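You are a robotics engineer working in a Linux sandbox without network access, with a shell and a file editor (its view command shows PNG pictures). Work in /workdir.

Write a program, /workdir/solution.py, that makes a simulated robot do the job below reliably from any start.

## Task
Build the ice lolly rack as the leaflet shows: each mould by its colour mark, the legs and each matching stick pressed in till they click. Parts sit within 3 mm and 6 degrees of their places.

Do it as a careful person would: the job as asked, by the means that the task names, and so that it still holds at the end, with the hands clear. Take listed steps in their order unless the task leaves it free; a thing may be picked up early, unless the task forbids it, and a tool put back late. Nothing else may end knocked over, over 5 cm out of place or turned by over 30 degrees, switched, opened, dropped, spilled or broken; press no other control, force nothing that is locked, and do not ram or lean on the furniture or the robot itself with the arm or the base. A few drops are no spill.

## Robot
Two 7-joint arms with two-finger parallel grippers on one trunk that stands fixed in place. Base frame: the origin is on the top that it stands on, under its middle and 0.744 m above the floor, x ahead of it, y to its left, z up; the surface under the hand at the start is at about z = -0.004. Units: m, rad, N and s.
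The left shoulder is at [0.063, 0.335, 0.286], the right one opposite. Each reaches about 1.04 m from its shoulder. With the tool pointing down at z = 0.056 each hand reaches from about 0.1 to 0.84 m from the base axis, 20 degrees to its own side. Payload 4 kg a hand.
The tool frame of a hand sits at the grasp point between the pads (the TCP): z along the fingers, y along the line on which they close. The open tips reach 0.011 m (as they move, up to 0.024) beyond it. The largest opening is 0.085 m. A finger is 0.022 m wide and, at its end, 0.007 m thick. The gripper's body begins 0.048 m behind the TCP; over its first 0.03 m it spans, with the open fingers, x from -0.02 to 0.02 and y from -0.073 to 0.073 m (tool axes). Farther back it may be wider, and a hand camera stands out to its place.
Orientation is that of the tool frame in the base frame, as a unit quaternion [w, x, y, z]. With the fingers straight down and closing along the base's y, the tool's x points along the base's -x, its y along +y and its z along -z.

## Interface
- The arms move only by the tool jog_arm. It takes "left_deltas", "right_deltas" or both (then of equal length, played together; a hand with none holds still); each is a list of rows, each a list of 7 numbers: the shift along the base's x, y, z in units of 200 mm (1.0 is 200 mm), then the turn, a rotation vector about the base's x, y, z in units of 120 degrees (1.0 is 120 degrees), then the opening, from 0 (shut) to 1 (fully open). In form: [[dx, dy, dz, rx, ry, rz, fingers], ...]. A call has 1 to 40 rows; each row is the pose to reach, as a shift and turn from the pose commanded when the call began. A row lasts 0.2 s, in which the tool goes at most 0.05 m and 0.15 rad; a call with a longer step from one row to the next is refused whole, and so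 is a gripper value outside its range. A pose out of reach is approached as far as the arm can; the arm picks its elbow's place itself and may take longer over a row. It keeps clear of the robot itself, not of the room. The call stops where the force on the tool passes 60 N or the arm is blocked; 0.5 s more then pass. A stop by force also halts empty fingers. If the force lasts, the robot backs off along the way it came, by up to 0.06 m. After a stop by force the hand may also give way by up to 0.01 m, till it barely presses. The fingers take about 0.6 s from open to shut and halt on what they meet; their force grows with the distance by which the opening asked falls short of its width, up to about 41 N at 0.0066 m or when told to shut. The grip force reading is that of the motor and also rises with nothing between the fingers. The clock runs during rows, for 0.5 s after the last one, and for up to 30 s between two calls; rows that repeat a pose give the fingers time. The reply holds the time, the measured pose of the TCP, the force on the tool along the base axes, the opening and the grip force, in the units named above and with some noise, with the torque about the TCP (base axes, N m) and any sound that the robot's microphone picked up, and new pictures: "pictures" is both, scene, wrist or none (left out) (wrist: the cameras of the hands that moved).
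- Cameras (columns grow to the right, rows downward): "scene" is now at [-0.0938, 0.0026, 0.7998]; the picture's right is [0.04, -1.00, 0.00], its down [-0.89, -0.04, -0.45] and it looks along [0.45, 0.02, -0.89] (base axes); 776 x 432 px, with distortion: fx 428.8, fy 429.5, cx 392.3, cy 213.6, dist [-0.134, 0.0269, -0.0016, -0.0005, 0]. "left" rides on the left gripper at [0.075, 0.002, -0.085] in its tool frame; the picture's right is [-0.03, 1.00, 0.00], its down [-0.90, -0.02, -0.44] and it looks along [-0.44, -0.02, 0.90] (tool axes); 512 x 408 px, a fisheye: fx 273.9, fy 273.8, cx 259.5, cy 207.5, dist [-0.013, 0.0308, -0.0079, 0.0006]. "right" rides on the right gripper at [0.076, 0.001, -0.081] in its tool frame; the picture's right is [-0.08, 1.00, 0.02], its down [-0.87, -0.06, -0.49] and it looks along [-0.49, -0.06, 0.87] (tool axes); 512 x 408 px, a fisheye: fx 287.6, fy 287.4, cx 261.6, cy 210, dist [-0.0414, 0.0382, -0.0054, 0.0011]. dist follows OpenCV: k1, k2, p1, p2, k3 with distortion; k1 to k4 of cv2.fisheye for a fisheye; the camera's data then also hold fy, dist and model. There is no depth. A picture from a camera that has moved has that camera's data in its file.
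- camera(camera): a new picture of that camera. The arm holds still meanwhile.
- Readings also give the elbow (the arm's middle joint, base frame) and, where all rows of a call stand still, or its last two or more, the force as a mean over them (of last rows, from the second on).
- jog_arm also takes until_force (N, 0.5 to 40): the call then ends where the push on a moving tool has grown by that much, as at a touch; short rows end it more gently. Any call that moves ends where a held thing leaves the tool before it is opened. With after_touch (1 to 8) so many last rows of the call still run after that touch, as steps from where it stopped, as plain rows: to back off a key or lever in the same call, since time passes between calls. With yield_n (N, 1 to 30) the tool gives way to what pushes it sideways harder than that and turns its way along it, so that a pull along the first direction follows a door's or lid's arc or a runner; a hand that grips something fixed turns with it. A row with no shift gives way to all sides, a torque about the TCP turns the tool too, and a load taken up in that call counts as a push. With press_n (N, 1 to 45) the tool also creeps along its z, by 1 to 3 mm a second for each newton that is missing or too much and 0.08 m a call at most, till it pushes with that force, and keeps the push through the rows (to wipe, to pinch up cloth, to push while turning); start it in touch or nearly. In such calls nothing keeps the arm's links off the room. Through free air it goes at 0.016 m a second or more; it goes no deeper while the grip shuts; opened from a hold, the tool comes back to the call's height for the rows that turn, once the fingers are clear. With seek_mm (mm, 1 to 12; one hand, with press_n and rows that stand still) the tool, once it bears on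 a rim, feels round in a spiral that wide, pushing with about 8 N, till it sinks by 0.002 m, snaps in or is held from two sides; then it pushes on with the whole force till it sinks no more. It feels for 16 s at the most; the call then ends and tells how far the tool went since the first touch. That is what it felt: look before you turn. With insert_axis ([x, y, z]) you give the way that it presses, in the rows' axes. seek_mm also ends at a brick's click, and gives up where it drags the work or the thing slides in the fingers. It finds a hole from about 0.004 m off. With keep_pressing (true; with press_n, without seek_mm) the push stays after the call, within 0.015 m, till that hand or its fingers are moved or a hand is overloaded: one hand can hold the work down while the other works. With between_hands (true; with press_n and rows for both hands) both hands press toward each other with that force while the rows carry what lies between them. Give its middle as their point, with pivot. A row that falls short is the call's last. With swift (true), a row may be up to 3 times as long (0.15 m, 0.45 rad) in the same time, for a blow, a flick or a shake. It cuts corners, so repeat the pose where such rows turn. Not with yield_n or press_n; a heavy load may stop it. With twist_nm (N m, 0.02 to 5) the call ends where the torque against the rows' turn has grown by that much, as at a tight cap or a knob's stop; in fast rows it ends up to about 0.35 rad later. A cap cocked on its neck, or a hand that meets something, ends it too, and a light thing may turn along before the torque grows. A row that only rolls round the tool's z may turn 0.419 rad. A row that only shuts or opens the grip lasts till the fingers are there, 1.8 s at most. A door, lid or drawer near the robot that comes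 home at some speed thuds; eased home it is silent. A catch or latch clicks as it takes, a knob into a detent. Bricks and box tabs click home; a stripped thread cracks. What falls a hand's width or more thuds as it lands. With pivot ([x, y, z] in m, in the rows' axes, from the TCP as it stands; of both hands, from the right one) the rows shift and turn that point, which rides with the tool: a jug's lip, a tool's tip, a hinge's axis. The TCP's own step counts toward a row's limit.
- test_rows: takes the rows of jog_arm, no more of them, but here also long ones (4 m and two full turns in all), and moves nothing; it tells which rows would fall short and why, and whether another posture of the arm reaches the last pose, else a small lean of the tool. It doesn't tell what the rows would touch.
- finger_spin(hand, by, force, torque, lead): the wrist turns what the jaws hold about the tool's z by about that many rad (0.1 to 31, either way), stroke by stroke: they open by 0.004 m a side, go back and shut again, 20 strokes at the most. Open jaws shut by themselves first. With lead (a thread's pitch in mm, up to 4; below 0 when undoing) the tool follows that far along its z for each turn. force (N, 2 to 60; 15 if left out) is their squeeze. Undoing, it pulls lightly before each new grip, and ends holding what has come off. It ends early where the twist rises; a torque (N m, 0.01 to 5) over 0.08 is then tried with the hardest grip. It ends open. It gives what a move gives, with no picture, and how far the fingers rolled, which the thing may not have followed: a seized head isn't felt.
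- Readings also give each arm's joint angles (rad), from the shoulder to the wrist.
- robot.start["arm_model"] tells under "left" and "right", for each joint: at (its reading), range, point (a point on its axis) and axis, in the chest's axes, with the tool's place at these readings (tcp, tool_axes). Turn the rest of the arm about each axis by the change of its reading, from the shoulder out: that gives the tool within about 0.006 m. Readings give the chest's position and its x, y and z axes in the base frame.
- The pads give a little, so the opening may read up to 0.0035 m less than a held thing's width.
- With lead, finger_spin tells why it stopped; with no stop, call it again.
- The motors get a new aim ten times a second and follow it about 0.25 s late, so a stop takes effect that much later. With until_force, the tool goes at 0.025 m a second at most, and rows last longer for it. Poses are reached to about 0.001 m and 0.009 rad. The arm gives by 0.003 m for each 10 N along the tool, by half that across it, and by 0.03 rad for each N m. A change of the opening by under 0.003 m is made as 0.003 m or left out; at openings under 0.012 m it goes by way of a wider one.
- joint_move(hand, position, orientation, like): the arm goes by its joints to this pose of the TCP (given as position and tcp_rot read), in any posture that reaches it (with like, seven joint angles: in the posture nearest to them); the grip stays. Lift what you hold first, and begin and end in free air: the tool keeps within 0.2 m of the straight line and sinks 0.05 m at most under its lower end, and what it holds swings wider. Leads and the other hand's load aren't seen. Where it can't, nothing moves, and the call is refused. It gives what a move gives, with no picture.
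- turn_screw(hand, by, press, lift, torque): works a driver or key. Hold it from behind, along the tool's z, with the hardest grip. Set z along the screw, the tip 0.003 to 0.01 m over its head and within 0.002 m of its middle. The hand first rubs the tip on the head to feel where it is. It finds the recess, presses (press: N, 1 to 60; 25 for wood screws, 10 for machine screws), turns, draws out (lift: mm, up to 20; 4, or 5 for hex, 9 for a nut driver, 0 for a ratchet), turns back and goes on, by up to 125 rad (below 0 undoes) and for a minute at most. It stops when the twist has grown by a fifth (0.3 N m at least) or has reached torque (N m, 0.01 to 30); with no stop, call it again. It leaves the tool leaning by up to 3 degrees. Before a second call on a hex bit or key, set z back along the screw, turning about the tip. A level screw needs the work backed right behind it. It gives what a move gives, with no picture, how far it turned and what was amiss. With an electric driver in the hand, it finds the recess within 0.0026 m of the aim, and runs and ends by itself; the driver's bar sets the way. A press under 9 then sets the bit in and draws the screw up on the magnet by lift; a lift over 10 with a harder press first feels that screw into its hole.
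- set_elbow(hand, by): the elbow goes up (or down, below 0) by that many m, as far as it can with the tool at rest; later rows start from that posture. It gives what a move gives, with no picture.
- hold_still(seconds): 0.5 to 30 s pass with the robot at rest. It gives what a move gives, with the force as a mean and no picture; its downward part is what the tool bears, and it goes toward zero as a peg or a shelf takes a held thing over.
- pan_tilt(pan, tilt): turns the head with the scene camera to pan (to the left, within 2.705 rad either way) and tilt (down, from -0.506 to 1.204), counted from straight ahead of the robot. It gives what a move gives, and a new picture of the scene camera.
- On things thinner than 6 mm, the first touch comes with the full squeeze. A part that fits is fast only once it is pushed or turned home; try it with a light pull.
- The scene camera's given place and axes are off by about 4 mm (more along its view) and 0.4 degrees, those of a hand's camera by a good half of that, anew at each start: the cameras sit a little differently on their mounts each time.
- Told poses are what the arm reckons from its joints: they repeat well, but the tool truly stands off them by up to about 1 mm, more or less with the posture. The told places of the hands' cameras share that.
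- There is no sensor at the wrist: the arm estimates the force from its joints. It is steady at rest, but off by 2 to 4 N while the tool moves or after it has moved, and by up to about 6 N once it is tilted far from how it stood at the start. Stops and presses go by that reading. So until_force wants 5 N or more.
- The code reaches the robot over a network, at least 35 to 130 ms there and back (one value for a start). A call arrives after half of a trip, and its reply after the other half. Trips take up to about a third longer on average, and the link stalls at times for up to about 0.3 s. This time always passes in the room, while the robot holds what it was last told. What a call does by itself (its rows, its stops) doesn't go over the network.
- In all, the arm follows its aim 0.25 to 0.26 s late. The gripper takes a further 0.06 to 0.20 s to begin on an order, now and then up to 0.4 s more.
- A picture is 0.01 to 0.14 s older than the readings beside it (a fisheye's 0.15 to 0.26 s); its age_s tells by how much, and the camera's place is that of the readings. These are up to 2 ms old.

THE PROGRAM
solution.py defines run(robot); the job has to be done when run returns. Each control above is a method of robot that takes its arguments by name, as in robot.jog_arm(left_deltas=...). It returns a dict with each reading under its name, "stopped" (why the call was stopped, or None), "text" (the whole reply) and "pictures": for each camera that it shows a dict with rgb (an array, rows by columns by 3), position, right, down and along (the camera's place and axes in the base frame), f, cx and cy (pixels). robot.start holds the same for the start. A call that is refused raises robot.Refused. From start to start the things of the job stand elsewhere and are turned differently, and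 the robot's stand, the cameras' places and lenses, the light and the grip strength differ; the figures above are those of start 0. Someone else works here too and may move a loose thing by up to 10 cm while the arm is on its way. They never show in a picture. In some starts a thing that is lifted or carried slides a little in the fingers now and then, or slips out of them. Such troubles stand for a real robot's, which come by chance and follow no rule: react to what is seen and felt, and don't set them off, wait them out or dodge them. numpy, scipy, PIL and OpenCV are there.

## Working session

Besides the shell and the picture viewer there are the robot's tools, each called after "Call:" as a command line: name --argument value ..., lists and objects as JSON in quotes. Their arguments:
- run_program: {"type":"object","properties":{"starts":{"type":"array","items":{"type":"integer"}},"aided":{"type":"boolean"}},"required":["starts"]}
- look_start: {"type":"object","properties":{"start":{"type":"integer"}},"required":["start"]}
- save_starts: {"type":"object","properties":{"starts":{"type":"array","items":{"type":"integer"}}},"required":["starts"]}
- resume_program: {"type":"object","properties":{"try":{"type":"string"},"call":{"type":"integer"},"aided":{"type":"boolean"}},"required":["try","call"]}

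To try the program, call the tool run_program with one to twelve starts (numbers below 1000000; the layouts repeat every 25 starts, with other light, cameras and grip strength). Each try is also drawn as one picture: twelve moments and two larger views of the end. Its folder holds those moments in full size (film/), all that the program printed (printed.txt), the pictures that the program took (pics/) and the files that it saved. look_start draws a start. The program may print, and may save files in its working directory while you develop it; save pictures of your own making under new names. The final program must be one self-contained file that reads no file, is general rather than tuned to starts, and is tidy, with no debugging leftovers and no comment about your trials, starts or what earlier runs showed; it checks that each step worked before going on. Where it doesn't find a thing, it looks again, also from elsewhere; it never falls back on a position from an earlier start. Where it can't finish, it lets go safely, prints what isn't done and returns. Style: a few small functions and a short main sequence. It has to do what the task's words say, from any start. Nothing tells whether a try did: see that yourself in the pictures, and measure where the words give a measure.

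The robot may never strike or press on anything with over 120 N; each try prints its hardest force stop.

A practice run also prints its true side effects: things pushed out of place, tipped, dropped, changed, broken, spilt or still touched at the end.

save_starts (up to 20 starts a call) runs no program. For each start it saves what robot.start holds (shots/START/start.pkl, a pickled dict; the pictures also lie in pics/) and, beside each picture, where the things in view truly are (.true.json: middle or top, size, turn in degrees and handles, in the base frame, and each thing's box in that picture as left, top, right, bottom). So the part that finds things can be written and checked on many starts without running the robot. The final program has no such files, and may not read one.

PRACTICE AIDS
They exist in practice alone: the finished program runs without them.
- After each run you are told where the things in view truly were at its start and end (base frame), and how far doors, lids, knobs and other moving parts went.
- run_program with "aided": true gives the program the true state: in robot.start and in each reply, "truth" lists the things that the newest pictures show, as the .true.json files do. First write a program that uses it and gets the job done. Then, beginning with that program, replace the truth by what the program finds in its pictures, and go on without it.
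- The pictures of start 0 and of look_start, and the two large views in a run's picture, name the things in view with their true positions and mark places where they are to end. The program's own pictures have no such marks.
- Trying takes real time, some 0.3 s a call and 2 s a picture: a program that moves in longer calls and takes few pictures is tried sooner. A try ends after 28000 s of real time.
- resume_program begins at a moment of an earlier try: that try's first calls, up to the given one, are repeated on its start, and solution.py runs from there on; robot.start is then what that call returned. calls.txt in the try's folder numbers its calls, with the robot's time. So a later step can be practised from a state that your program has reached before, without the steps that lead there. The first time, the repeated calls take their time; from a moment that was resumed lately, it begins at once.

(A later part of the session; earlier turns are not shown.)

```bash
cd /workdir && cat p6_*.py
```

```text
# ---------------------------------------------------------------- choosing a grip

PLAY = 10 * MM          # by which the fingers open wider than what they take
SKIM = 14 * MM          # by which a part is lifted before it is drawn out sideways
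CARRY = {"left": 2, "right": 2.4}   # the cost of a grip that only serves to lay a part down elsewhere


@dataclass
class Grip:
    """A way to take a part: the tool's pose, the width between the pads, and how bad a way it is."""

    hand: Hand
    tool: np.ndarray
    width: float
    cost: float
    purpose: str            # what can be done with the part then: "seat", "pass" or "carry"
    out: np.ndarray = None  # the move after which the part can be lifted freely


def by_tips(tips, width):
    return tips @ pose((0, 0, -tip_reach(width)))


def seating_pose(hand, part, hold):
    """The tool's pose when the part sits in its place, the easier way round."""
    return min((part.place @ level((0, 0, 0), turn) @ inv(hold) for turn in part.turns),
               key=lambda tool: hand.strain(tool, part.entry + 0.03))


def top_grips(part, hands):
    """Ways to take a standing part so that it can be put straight in, or else nearer to the other hand."""
    for hand, flip, pitch, roll in product(hands, (0, np.pi), np.arange(-3, 4) * 0.17, (0, -0.12, 0.12)):
        tips = pose((0, 0, part.tips + 11 * MM * abs(pitch)), (roll, pitch, 0)) @ downward((0, 0, 0), flip)
        hold = inv(by_tips(tips, part.width))
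        tool = part.frame @ inv(hold)
        cost = abs(pitch) + 5 * abs(roll)
        seating = hand.strain(seating_pose(hand, part, squared(hold)), part.entry + 0.03)
        crossing = max(0, hand.side * (part.place[1, 3] - tool[1, 3]))
        yield Grip(hand, tool, part.width, cost + seating + 3 * crossing, "seat")
        yield Grip(hand, tool, part.width, cost + 3 * CARRY[hand.name], "carry")


def waists(part):
    """Level frames across a lying part, with its width there and a cost, where it would not slide out of a pinch."""
    points, axis = apply(part.frame, part.bulk.samples[:, 0]), part.frame[:3, 2]
    for skew, along in product(np.arange(-5, 7) * np.pi / 12, np.arange(-91, 50, 5) * MM):
        line = level(part.frame[:3, 3], bearing(axis) + skew) @ pose((along, 0, 0))
        x, y, z = apply(inv(line), points).T
        core, padded = np.abs(x) < 5 * MM, np.abs(x) < 13 * MM
        if core.sum() < 8 or np.ptp(y[padded]) > min(np.ptp(y[core]) + 5 * MM, OPEN - 2 * MM):
            continue
        low, high = y[padded].min(), y[padded].max()
        height = min(z[padded & (np.abs(y - side) < MM)].mean() for side in (low, high))
        cost = 0.6 * bool(skew) + 100 * (0.026 - np.ptp(x[padded]) + high - low - np.ptp(y[core]))
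        yield line @ pose((0, (low + high) / 2, height)), high - low, cost, None if skew else along


def pinches(part, hands):
    """Ways to pinch a lying part from above."""
    floor, (first, last) = part.corners[:, 2].min(), part.passing
    for (waist, width, cost, along), pitch, depth in product(waists(part), np.arange(-3, 4) * 0.22, (0.01, 0.004)):
        tips = raised(waist, max(-depth, floor + (1.5 + 11 * abs(pitch)) * MM - waist[2, 3]))
        if tips[2, 3] > waist[2, 3] + 5 * MM * abs(pitch):
            continue
        cost += abs(pitch) + 120 * (0.01 + tips[2, 3] - waist[2, 3])
        for hand, flip in product(hands, (0, np.pi)):
            tool = by_tips(tips @ pose(turn=(0, pitch, 0)) @ downward((0, 0, 0), flip), width)
            dip = -tool[:3, 2] @ part.frame[:3, 2]
            passes = hand.name == "left" and not flip and -0.36 < dip < 0.26 and along and first <= along <= last
            extra = 3 * max(dip, 0) + 20 * abs(along - (first + last) / 2) if passes else CARRY[hand.name]
            yield Grip(hand, tool, width, cost + extra, "pass" if passes else "carry")


def brim_pinches(part, hands):
    """Ways to pinch a lying part's brim by its faces, for which no room is needed beside it."""
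    axis = part.frame[:3, 2]
    hub = level(part.frame[:3, 3], bearing(axis)) @ pose(turn=(0, tilt_of(part.frame) - np.pi / 2, 0))
    for hand, flip, pitch in product(hands if part.brim else (), (-np.pi / 2, np.pi / 2), np.arange(-3, 4) * 0.22):
        tips = hub @ downward((-MM, 0, 0), flip) @ pose(turn=(0, pitch, 0)) @ pose((0, 0, -part.brim * (1 + 0.7 * abs(pitch))))
        yield Grip(hand, by_tips(tips, part.brim), part.brim, 0.9 + abs(pitch) + CARRY[hand.name], "carry")


def squared(hold):
    """The hold after the pads have turned the part square to them and centred it."""
    axis = max(hold[:3, :3].T, key=lambda axis: abs(axis[1]))
    hold = pose(turn=np.cross(axis, (0, np.sign(axis[1]), 0))) @ hold
    return moved_to(hold, hold[:3, 3] * (1, 0, 1))


def tightness(gap):
    return 2 * max(0, 1 - gap / (5 * MM)) ** 2


def crowding(scene, tool, width, *these):
    """How near the gripper comes on its way down to the table, the walls and all things but these."""
    shape = gripper(min(width + PLAY, OPEN))
    points = apply(tool, shape.points)
    overhang, gap = norm(scene.indoors(points) - points, axis=1).max(), 1
    for by in (0, 0.025, 0.05, 0.08):
        gap = min(gap, scene.clearance(shape, raised(tool, by), *these))
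        if gap < -1.5 * MM or overhang > 0.03 or points[:, 2].min() < scene.table - 3 * MM:
            return np.inf
    return tightness(gap) + 50 * overhang


def ways_out(scene, part):
    """Moves, with their costs, that draw a part out from under whatever is over it."""
    def gap(frame):
        return scene.clearance(part.bulk, frame, part)

    def free(frame):
        return all(gap(raised(frame, by)) > 6 * MM for by in np.arange(0.01, 0.12, 0.01))

    lifted = raised(part.frame, SKIM)
    if part.stands or free(lifted):
        return [(0, raised(pose(), SKIM))]
    ways = []
    for heading, curve in product(np.arange(12) * np.pi / 6, (0, -20, 20)):
        cost = 0.02 * abs(curve)
        for far in np.arange(0.01, 0.13, 0.01):
            at = apply(level(lifted[:3, 3], heading), (far, 0, 0))
            frame = moved_to(level((0, 0, 0), curve * far) @ lifted, at)
            cost += 0.05 + 0.2 * tightness(gap(frame))
            if free(frame):
                ways.append((cost, frame @ inv(part.frame)))
                break
    return sorted(ways, key=lambda way: way[0])[:12]


def best_grip(scene, part, hands):
    """The grip that costs least; one like a grip that has been tried costs more."""
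    best, ways = Grip(None, None, 0, TOO_HARD, None), ways_out(scene, part)
    grips = top_grips(part, hands) if part.stands else [*pinches(part, hands), *brim_pinches(part, hands)]
    for grip in sorted(grips, key=lambda grip: grip.cost):
        if grip.cost >= best.cost:
            break
        repeats = sum(norm(tool - grip.tool) < 0.4 and apart(tool, grip.tool) < 8 * MM for tool in part.tried)
        grip.cost += grip.hand.strain(grip.tool, 0.09) + repeats / 2
        if grip.cost < best.cost:
            grip.cost += crowding(scene, grip.tool, grip.width)
        for cost, out in ways:
            if 0 < cost < best.cost - grip.cost:
                cost += grip.hand.strain(out @ grip.tool, 0.15) + crowding(scene, out @ grip.tool, grip.width - PLAY, part)
            if cost < best.cost - grip.cost:
                best = replace(grip, cost=grip.cost + cost, out=out)
    return best


def chosen_grip(scene, part):
    grip = best_grip(scene, part, scene.free_hands)
    if grip.hand is None:
        raise Failed(f"there is no room to take the {part.name}")
    return grip
```

```bash
cd /workdir && cat p7_*.py
```

```text
# ---------------------------------------------------------------- the job

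TRIES = 6
MEETING = np.array([0.44, -0.19, 0.39])     # where one hand passes a part to the other


def still_there(scene, part, views):
    tilt = part.look.tilt / 3 if part.stands else 0.05
    return scene.check(part, views, (0.005, 0.005, 0.001, tilt, tilt, 0.15))


def inspect(scene, part):
    """Takes a close look at a part from two sides, and searches for it if it is not there."""
    if part.frame is not None:
        grip, at = best_grip(scene, part, scene.free_hands), part.frame[:3, 3]
        if grip.hand:
            twist = grip.hand.posture(grip.tool)[1]
            views = [scene.look_at(grip.hand, at, twist - np.copysign(off, twist), 0) for off in (1.5, 0)]
            if still_there(scene, part, views):
                return
    scene.search(part)


def grasp(part, grip):
    """Comes down on the part, shuts the fingers and checks that they have it."""
    hand = grip.hand
    part.tried.append(grip.tool)
    hand.set_jaws(grip.width + PLAY)
    if hand.feel(grip.tool) > 6 * MM:
        raise Failed(f"something is in the way to the {part.name}")
    if hand.reply["stopped"]:
        hand.go(raised(hand.aim, 1.5 * MM))
    hand.set_jaws(0)
    if not 2 * MM < hand.opening < grip.width + 8 * MM:
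        hand.set_jaws(grip.width + PLAY)
        raise Failed(f"the fingers missed the {part.name}")
    hand.part, hand.hold, hand.clicked = part, inv(hand.tool) @ part.frame, False
    hand.purpose = grip.purpose if abs(hand.opening - grip.width) < 4 * MM else "carry"
    if hand.purpose != "carry":
        hand.hold = squared(hand.hold)


def draw_out(hand, goal):
    """Lifts the held part a little and takes it to that pose; lets go if it is caught."""
    part = hand.part
    tools = [between(raised(part.frame, SKIM), goal, share) @ inv(hand.hold) for share in np.linspace(0, 1, 5)]
    hand.follow(tools, 4 * MM, until_force=10)
    if apart(part.frame, goal) > 6 * MM:
        hand.release()
        raise Failed(f"the {part.name} is caught")


def pick(scene, part):
    """Takes a part from the table after a close look at it; gives the hand that has it."""
    inspect(scene, part)
    grip = chosen_grip(scene, part)
    hand = grip.hand
    scene.approach(hand, hand.overhead(grip.tool, scene.table + HOVER))
    grasp(part, grip)
    if not part.stands:
        draw_out(hand, grip.out @ part.frame)
    hand.follow([raised(hand.aim, 0.07)], 0.015)
    hand.rise()
    return hand


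def resting_pose(scene, hand):
    """The tool's pose that sets its part on a free place; what lies is turned to suit the left hand."""
    part = hand.part
    if part is scene.plate:
        return part.tried[-1]
    spot = scene.free_spot(part, [hand] if part.stands else [hand, scene.left])
    low, high = part.corners.min(0), part.corners.max(0)
    outward = bearing(spot - scene.left.shoulder) - bearing(part.frame[:, 2])
    centred = pose(-np.append((low + high)[:2] / 2, low[2])) @ hand.aim
    return min((level(spot, outward + turn) @ centred for turn in (0, -1.5, 1.5)),
               key=lambda tool: hand.strain(tool) + crowding(scene, raised(tool, 5 * MM), hand.opening))


def lay_down(scene, hand):
    """Puts down what the hand holds, and looks how it has come to rest."""
    part, tool = hand.part, resting_pose(scene, hand)
    scene.approach(hand, raised(tool, 0.03))
    hand.feel(raised(tool, -3 * MM if part.stands else 3 * MM))
    hand.release()
    scene.search(part)


def take_over(scene, part):
    """The right hand takes the upright part from the left one, and backs away with it or without."""
    left, right = scene.hands
    right.travel(raised(chosen_grip(scene, part).tool, 0.07))
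    try:
        if not still_there(scene, part, [right.look()]):
            raise Failed(f"the {part.name} has turned in the fingers")
        grasp(part, chosen_grip(scene, part))
        left.part = None
        left.set_jaws(left.opening + 0.02)
    finally:
        clear = raised(right.aim, 0 if right.part else max(0, MEETING[2] + 0.08 - right.aim[2, 3]))
        right.go(clear, pose(np.append(left.tool[:2, 2], 0) * 0.12) @ clear)


def hand_over(scene):
    """The left hand turns its part upright for the right one; if that fails, the part is to be laid down."""
    left, right = scene.hands
    outward, upright = bearing(MEETING - left.shoulder), inv(left.hold)
    ready = downward(apply(level(MEETING, outward), (-0.14, 0, -0.06)), outward)
    left.purpose, right.jaws = "carry", OPEN
    right.travel(downward(right.shoulder + (0.25, 0, 0.2), 0))
    left.travel(ready)
    try:
        left.tip(level(MEETING, outward - bearing(upright[:, 2])) @ upright)
        take_over(scene, left.part)
    finally:
        left.tip(ready)


def holder(scene, part):
    return next((hand for hand in scene.hands if hand.part is part), None)


def fetch(scene, part):
    """Gets a part into a hand so that it can be seated; gives that hand."""
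    for _ in range(7):
        hand = holder(scene, part)
        if hand is None:
            pick(scene, part)
        elif hand.purpose == "seat":
            return hand
        elif hand.purpose == "pass":
            hand_over(scene)
        else:
            lay_down(scene, hand)
    raise Failed(f"the {part.name} cannot be stood up")


def line_up(scene, hand):
    """Holds the part beside its place and looks at both, then over it; gives the tool's pose that seats it."""
    part, above = hand.part, hand.part.entry + 0.03
    tool = seating_pose(hand, part, hand.hold)
    scene.approach(hand, moved_to(tool, apply(level(tool[:3, 3], bearing(tool[:, 0])), (-0.03, 0.022, above))))
    views = [hand.look()]
    if part not in scene.legs:      # seen edge-on, a leg does not show how it sits in the fingers
        scene.check(part, views, (0.0007, 0.0003, 0.006, 0, part.look.tilt, 0), hand.tool[:3, :3])
        hand.hold = inv(hand.tool) @ part.frame
    if not scene.check(part.anchor, views, (0.003, 0.003, 0, 0, 0, 0.03)) and part is not scene.plate:
        scene.find_rack()
    tool = seating_pose(hand, part, hand.hold)
    scene.approach(hand, raised(tool, above))
    return tool


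def leaning(hand, tool, end, lean, along, height, across=0):
    """The tool's pose that leans the leg to one end; at offsets of 0, that corner is a little way into the socket."""
    half, _, foot = -hand.part.bulk.points.min(0)
    pivot = hand.hold @ pose((end * half, 0, 6 * MM - foot))
    return tool @ pivot @ pose((end * along, across, hand.part.entry - 6 * MM + height), (0, end * lean, 0)) @ inv(pivot)


def slot_in(hand, tool):
    """Rubs one corner of the leg across the socket till it drops in, slides it to the end and rights the leg."""
    end = min((1, -1), key=lambda end: hand.strain(leaning(hand, tool, end, 0.3, 0, 0)))
    corner_at = partial(leaning, hand, tool, end, 0.3, -0.01)
    hand.go(corner_at(0.02))
    height, across = hand.feel(corner_at(0)), 0
    if height > 2 * MM:
        strokes = np.r_[1:6, 2:-6:-1] * 1.5 * MM
        if not any(hand.rub(corner_at(height - 2.5 * MM, across)) < 1.2 * MM for across in strokes):
            raise Failed("the leg does not go in")
        height, across = height - 6 * MM, apply(inv(tool @ hand.hold) @ hand.part.frame, (0, 0, -0.1))[1]
        hand.feel(corner_at(height, across))
    for lean, along in ((0.15, -6 * MM), (0.15, 1.5 * MM), (0, 1.5 * MM)):
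        hand.follow([leaning(hand, tool, end, lean, along, height, across)], 1.5 * MM, until_force=12)
    if tilt_of(hand.part.frame) > 0.03:
        raise Failed("the leg jams")


def lower_in(hand, tool):
    """Lowers the held part into its place; where it bears on a rim, feels round for the way in."""
    part = hand.part
    short = hand.feel(raised(tool, -4 * MM)) - 4 * MM
    on_rim = not (hand.clicked or 0.018 < short < 0.05) if part.clicks else short > 6 * MM
    if on_rim:
        hand.press(10, seek_mm=7)
    if hand.tool[2, 3] - tool[2, 3] > max(part.entry - 0.015, 6 * MM):
        raise Failed(f"the {part.name} does not go in")


def press_home(hand):
    """Presses harder and harder till the part clicks, and eases off."""
    for force in (18, 30, 45):
        if not hand.clicked:
            hand.press(force)
    hand.press(1)


def sits_well(scene, hand, part):
    """Looks whether a part that does not click stands square in its place."""
    hand.jaws = OPEN
    hand.go(hand.overhead(hand.aim, scene.table + HOVER))
    views, tilt = [hand.look()], part.look.tilt / 3
    if part.anchor is scene.plate:
        scene.check(part.anchor, views, (0.003, 0.003, 0, 0, 0, 0.03))
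    seen = scene.check(part, views, (0.003, 0.003, 0.1 * tilt, tilt, tilt, 0.1))
    shift, turn = change(part.place, part.frame)
    return seen and norm(shift) < 5 * MM and abs(wrap(turn[2], np.pi)) < 0.08 and tilt_of(part.frame) < 0.03


def build_in(scene, part):
    """Fetches a part, puts it in its place, lets go and checks that it sits."""
    if part is scene.plate:
        scene.find_rack()
    hand = fetch(scene, part)
    (slot_in if part in scene.legs else lower_in)(hand, line_up(scene, hand))
    if part.clicks:
        press_home(hand)
    part.built, part.frame = hand.clicked, part.place
    hand.release()
    part.built = hand.clicked if part.clicks else sits_well(scene, hand, part)
    if not part.built:
        raise Failed(f"the {part.name} did not go home")


def hemmed_in(scene, part, piece):
    """Whether a loose part lies where that piece goes, or would be hard to take afterwards."""
    gap = part.gap(piece.bulk, piece.place)
    if not 8 * MM < gap < 0.08:
        return gap < 0.08
    before = best_grip(scene, part, scene.hands)
    scene.things.append(replace(piece, frame=piece.place))
    after = best_grip(scene, part, scene.hands)
    scene.things.pop()
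    return after.cost > max(before.cost + 0.5, 3.5)


def in_way(scene, part, piece):
    """Whether a loose part has to be moved before that piece is lifted and built in."""
    caught = part.stands and piece is scene.plate and piece.frame is not None and any(
        part.gap(piece.bulk, raised(piece.frame, by)) < 3 * MM for by in np.arange(0, 0.1, 0.02))
    return caught or hemmed_in(scene, part, scene.site if part.stands or piece is scene.plate else piece)


def make_room(scene, piece):
    """Moves away what is in the way of a leg or the plate; holds the plate up if it lies over the leg's socket."""
    plate = scene.plate
    covered = plate.frame is not None and plate.gap(piece.bulk, piece.place) < 8 * MM
    for part in scene.moulds + scene.sticks:
        if holder(scene, part):
            lay_down(scene, holder(scene, part))
        elif part.frame is not None and in_way(scene, part, plate if covered else piece):
            if best_grip(scene, part, scene.free_hands).hand:
                lay_down(scene, pick(scene, part))
    if covered:
        fetch(scene, piece)
        fetch(scene, plate)


def attempt(scene, step, *arguments, done=lambda: False):
    """Does a step, and does it again where it fails."""
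    for remaining in reversed(range(TRIES)):
        try:
            for hand in scene.hands:
                hand.rise()
            return None if done() else step(scene, *arguments)
        except (Failed, scene.left.robot.Refused) as trouble:
            if not remaining:
                raise
            print(f"{trouble}; trying again")


def withdraw(scene):
    """Puts down what a hand still holds, and lifts both hands clear."""
    for hand in scene.hands:
        if hand.part:
            lay_down(scene, hand)
        hand.rise()


def run(robot):
    scene = Scene(robot)
    try:
        attempt(scene, Scene.survey)
        for part in scene.parts:
            if not scene.plate.built:
                attempt(scene, make_room, part)
            attempt(scene, build_in, part, done=lambda: part.built)
    except (Failed, robot.Refused) as trouble:
        missing = [part.name for part in scene.parts if not part.built]
        print(f"stopped, as {trouble}; not built in: {', '.join(missing) or 'any part'}")
    with suppress(Failed, robot.Refused):
        attempt(scene, withdraw)
```

```bash
cd /workdir && sed -n 100,205p p1_*.py; sed -n 1,95p p2_*.py
```

```text
            corners.append((at[0] + sx * (length / 2 - radius) + radius * np.cos(angle),
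                            at[1] + sy * (width / 2 - radius) + radius * np.sin(angle), z))
    return np.array(corners)


def oval(length, width, *heights):
    """Corners of a level, squarish ellipse at each of the heights."""
    angles = np.linspace(0, 2 * np.pi, 20, endpoint=False)
    circle = np.column_stack([np.cos(angles), np.sin(angles)])
    corners = circle / norm(circle, 3, axis=1, keepdims=True) * (length / 2, width / 2)
    return np.array([(x, y, z) for z in heights for x, y in corners])


def box(length, width, bottom, top, at=(0, 0)):
    return np.vstack([ring(length, width, z, at) for z in (bottom, top)])


def edge_samples(start, end, face, other_face, outward):
    """Rows of: a point on the edge, its direction, the two faces' normals, the way out."""
    count = int(np.ceil(norm(end - start) / (3 * MM)))
    direction = unit(end - start)
    return [(start + (end - start) * (k + 0.5) / count, direction, face, other_face, outward) for k in range(count)]


class Solid:
    """A convex body."""

    def __init__(self, corners):
        self.hull = ConvexHull(corners)
        planes = np.unique(self.hull.equations.round(6), axis=0)
        self.normals, self.offsets = planes[:, :3], planes[:, 3:]

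    def distance(self, points):
        return (self.normals @ points.T + self.offsets).max(0)

    def hit(self, eye, rays, grown=0.0):
        """How far each ray goes till it enters the body; inf if it misses."""
        slope = self.normals @ rays.T + 1e-12
        reach = (grown - self.offsets - self.normals @ eye[:, None]) / slope
        enter = np.where(slope < 0, reach, 0).max(0)
        return np.where((0 < enter) & (enter < np.where(slope > 0, reach, np.inf).min(0)), enter, np.inf)

    def edges(self):
        hull, rows = self.hull, []
        for face, neighbours in enumerate(hull.neighbors):
            for corner, other in enumerate(neighbours):
                a, b = hull.equations[[face, other], :3]
                if face < other and a @ b < 0.999:
                    rows += edge_samples(*hull.points[np.delete(hull.simplices[face], corner)], a, b, unit(a + b))
        return rows


class Shape:
    """Convex bodies, and the rims of bright level faces (holes run clockwise)."""

    def __init__(self, scale, bodies=(), rims=()):
        self.solids = [Solid(corners * scale * MM) for corners in bodies]
        up = np.array([0, 0, 1.0])
        groups = [[row for rim in rims for a, b in zip(rim, np.roll(rim, -1, 0))
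                   for row in edge_samples(a * scale * MM, b * scale * MM, up, -up, unit(np.cross(b - a, up)))]]
        groups += [solid.edges() for solid in self.solids]
        self.samples = np.array(sum(groups, []))
        self.owner = np.repeat(np.arange(len(groups)) - 1, [len(group) for group in groups])
        self.radius = norm(self.samples[:, 0], axis=1).max()

    @cached_property
    def points(self):
        return np.vstack([self.samples[::3, 0]] + [solid.hull.points for solid in self.solids])

    def distance(self, points):
        return np.min([solid.distance(points) for solid in self.solids], axis=0)

    def gap(self, other, frame):
        """The distance to another shape at that pose in this one's frame; below 0 if they overlap."""
        return min(self.distance(apply(frame, other.points)).min(), other.distance(apply(inv(frame), self.points)).min())

    def outline(self, eye):
        """Points, directions and ways out of the outline seen from the eye."""
        sight = self.samples[:, 0] - eye
        grazing = (self.samples[:, 2] * sight).sum(1) * (self.samples[:, 3] * sight).sum(1) < 0
        samples, owner, sight = self.samples[grazing], self.owner[grazing], sight[grazing]
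        limit = np.where(owner < 0, norm(sight, axis=1) - MM, 1e3)
        free = np.ones(len(samples), bool)
        for k, solid in enumerate(self.solids):
            free &= (owner == k) | (solid.hit(eye, unit(sight)) > limit)
        return samples[free, 0], samples[free, 1], samples[free, 4]


def tip_reach(opening):
    """How far the finger tips reach beyond the TCP at an opening."""
    return np.sqrt(0.05715 ** 2 - (opening / 2 - 0.005) ** 2) - 0.0325


@lru_cache(maxsize=None)
def gripper_in_mm(opening):
    half, tip = opening / 2, tip_reach(opening * MM) / MM
    finger = [(22, half, half + 7, tip - 37, tip), (18, half + 7, half + 14, tip - 40, tip - 5),
              (40, half + 1, half + 32, tip - 60, tip - 38), (40, 10, 62 + half / 6, -95, tip - 55)]
    fingers = [box(length, outer - inner, back, front, (0, side * (inner + outer) / 2))
               for length, inner, outer, back, front in finger for side in (1, -1)]
    palm, camera = box(72, 88, -140, -63), box(34, 32, -118, -80, (86, 0))
    return Shape(1, fingers + [palm, camera, box(125, 92, -185, -140, (17, 0)), oval(100, 100, -350, -185)])


def gripper(opening):
    return gripper_in_mm(round(opening / MM))
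# ---------------------------------------------------------------- pictures

def sample(image, pixels):
    return cv2.remap(image, pixels.astype(np.float32), None, cv2.INTER_LINEAR)


def make_channel(rgb, name):
    """A picture of how much each pixel looks like what the name says."""
    if name == "white":
        return rgb.min(2)
    if name == "dark":
        return -rgb.max(2)
    if name == "relief":
        light = np.log(rgb.min(2) + 0.15)
        return np.clip(4 * (cv2.GaussianBlur(light, (0, 0), 0.8) - cv2.GaussianBlur(light, (0, 0), 4)), -0.5, 0.5)
    hue, saturation, value = cv2.split(cv2.cvtColor(cv2.GaussianBlur(rgb, (0, 0), 0.7), cv2.COLOR_RGB2HSV))
    purity = saturation * value / (value + 0.1)
    if name == "plain":
        return -np.maximum(np.tanh(np.hypot(*np.gradient(np.log(value + 0.15))) / 0.05), purity > 0.3)
    off = np.abs(wrap(hue - HUES[name], 360))
    rival = np.min([np.abs(wrap(hue - HUES[other], 360)) for other in HUES if other != name], axis=0)
    return purity * np.clip((rival - off) / 8 + 0.75, 0, 1) * np.clip((35 - off) / 10, 0, 1)


class View:
    """A fisheye picture, its camera's pose and how far each ray is free of known things."""

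    COARSE = 4

    def __init__(self, picture, tool, opening):
        self.tool, self.opening, self.channels = tool, opening, {}
        axes = Rotation.from_matrix(np.column_stack([picture[way] for way in ("right", "down", "along")]))
        self.frame = self.told = pose(picture["position"], axes.as_rotvec())
        self.focal = np.array([picture["f"], picture["fy"]])
        self.centre = np.array([picture["cx"], picture["cy"]])
        self.lens = np.append(np.asarray(picture["dist"])[3::-1], 1)
        rgb = picture["rgb"].astype(np.float32)
        lit = rgb[::4, ::4].reshape(-1, 3)
        lit = lit[lit.mean(1) >= np.median(lit.mean(1))] + 1e-3
        self.rgb = (rgb / np.median(lit / lit.mean(1, keepdims=True), axis=0) / np.median(lit)).astype(np.float32)
        rows, columns = np.mgrid[:rgb.shape[0]:self.COARSE, :rgb.shape[1]:self.COARSE]
        self.rays = self.directions(np.dstack([columns, rows]) + (self.COARSE - 1) / 2)
        self.hide_behind([])

    def channel(self, name):
        if name not in self.channels:
            self.channels[name] = make_channel(self.rgb, name).astype(np.float32)
        return self.channels[name]

    def directions(self, pixels):
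        flat = (pixels - self.centre) / self.focal
        angle = radius = norm(flat, axis=-1, keepdims=True)
        for _ in range(6):
            angle = radius / np.polyval(self.lens, angle ** 2)
        return np.concatenate([unit(flat) * np.sin(angle), np.cos(angle)], -1)

    def project(self, points):
        local = (points - self.frame[:3, 3]) @ self.frame[:3, :3]
        radius = np.hypot(local[..., :1], local[..., 1:2]) + 1e-12
        angle = np.arctan2(radius, local[..., 2:])
        return self.centre + self.focal * local[..., :2] * (angle * np.polyval(self.lens, angle ** 2) / radius)

    def depth(self, shape, frame, grown=0.0):
        """How far each ray goes till it meets a shape; inf where it misses."""
        local = inv(frame) @ self.frame
        eye, rays = local[:3, 3], self.rays @ local[:3, :3].T
        near = eye @ eye - (rays @ eye) ** 2 < (shape.radius + 5 * MM) ** 2
        depth = np.full(near.shape, np.inf, np.float32)
        for solid in shape.solids:
            depth[near] = np.minimum(depth[near], solid.hit(eye, rays[near], grown))
        return depth

    def hide_behind(self, bodies):
        self.free = np.where(self.rays[..., 2] > 0.55, 10, 0).astype(np.float32)
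        self.free[[0, -1]] = self.free[:, [0, -1]] = 0
        for shape, frame in bodies:
            self.free = np.minimum(self.free, self.depth(shape, frame, 3 * MM) + 5 * MM)

    def sees(self, points, pixels):
        column, row = np.moveaxis(np.clip(pixels / self.COARSE, 0, np.array(self.free.shape[::-1]) - 1), -1, 0)
        return norm(points - self.frame[:3, 3], axis=-1) < self.free[row.astype(int), column.astype(int)]


# ---------------------------------------------------------------- matching shapes

@dataclass
class Look:
    """How a thing shows in pictures, and the ways in which it may rest."""

    shape: Shape
    rests: list
    channel: str = "white"      # in which its outline shows
    cue: str = "relief"         # in which it is searched for
    step: float = 2 * MM        # of the search
    period: float = np.pi       # of its turns about the vertical
```

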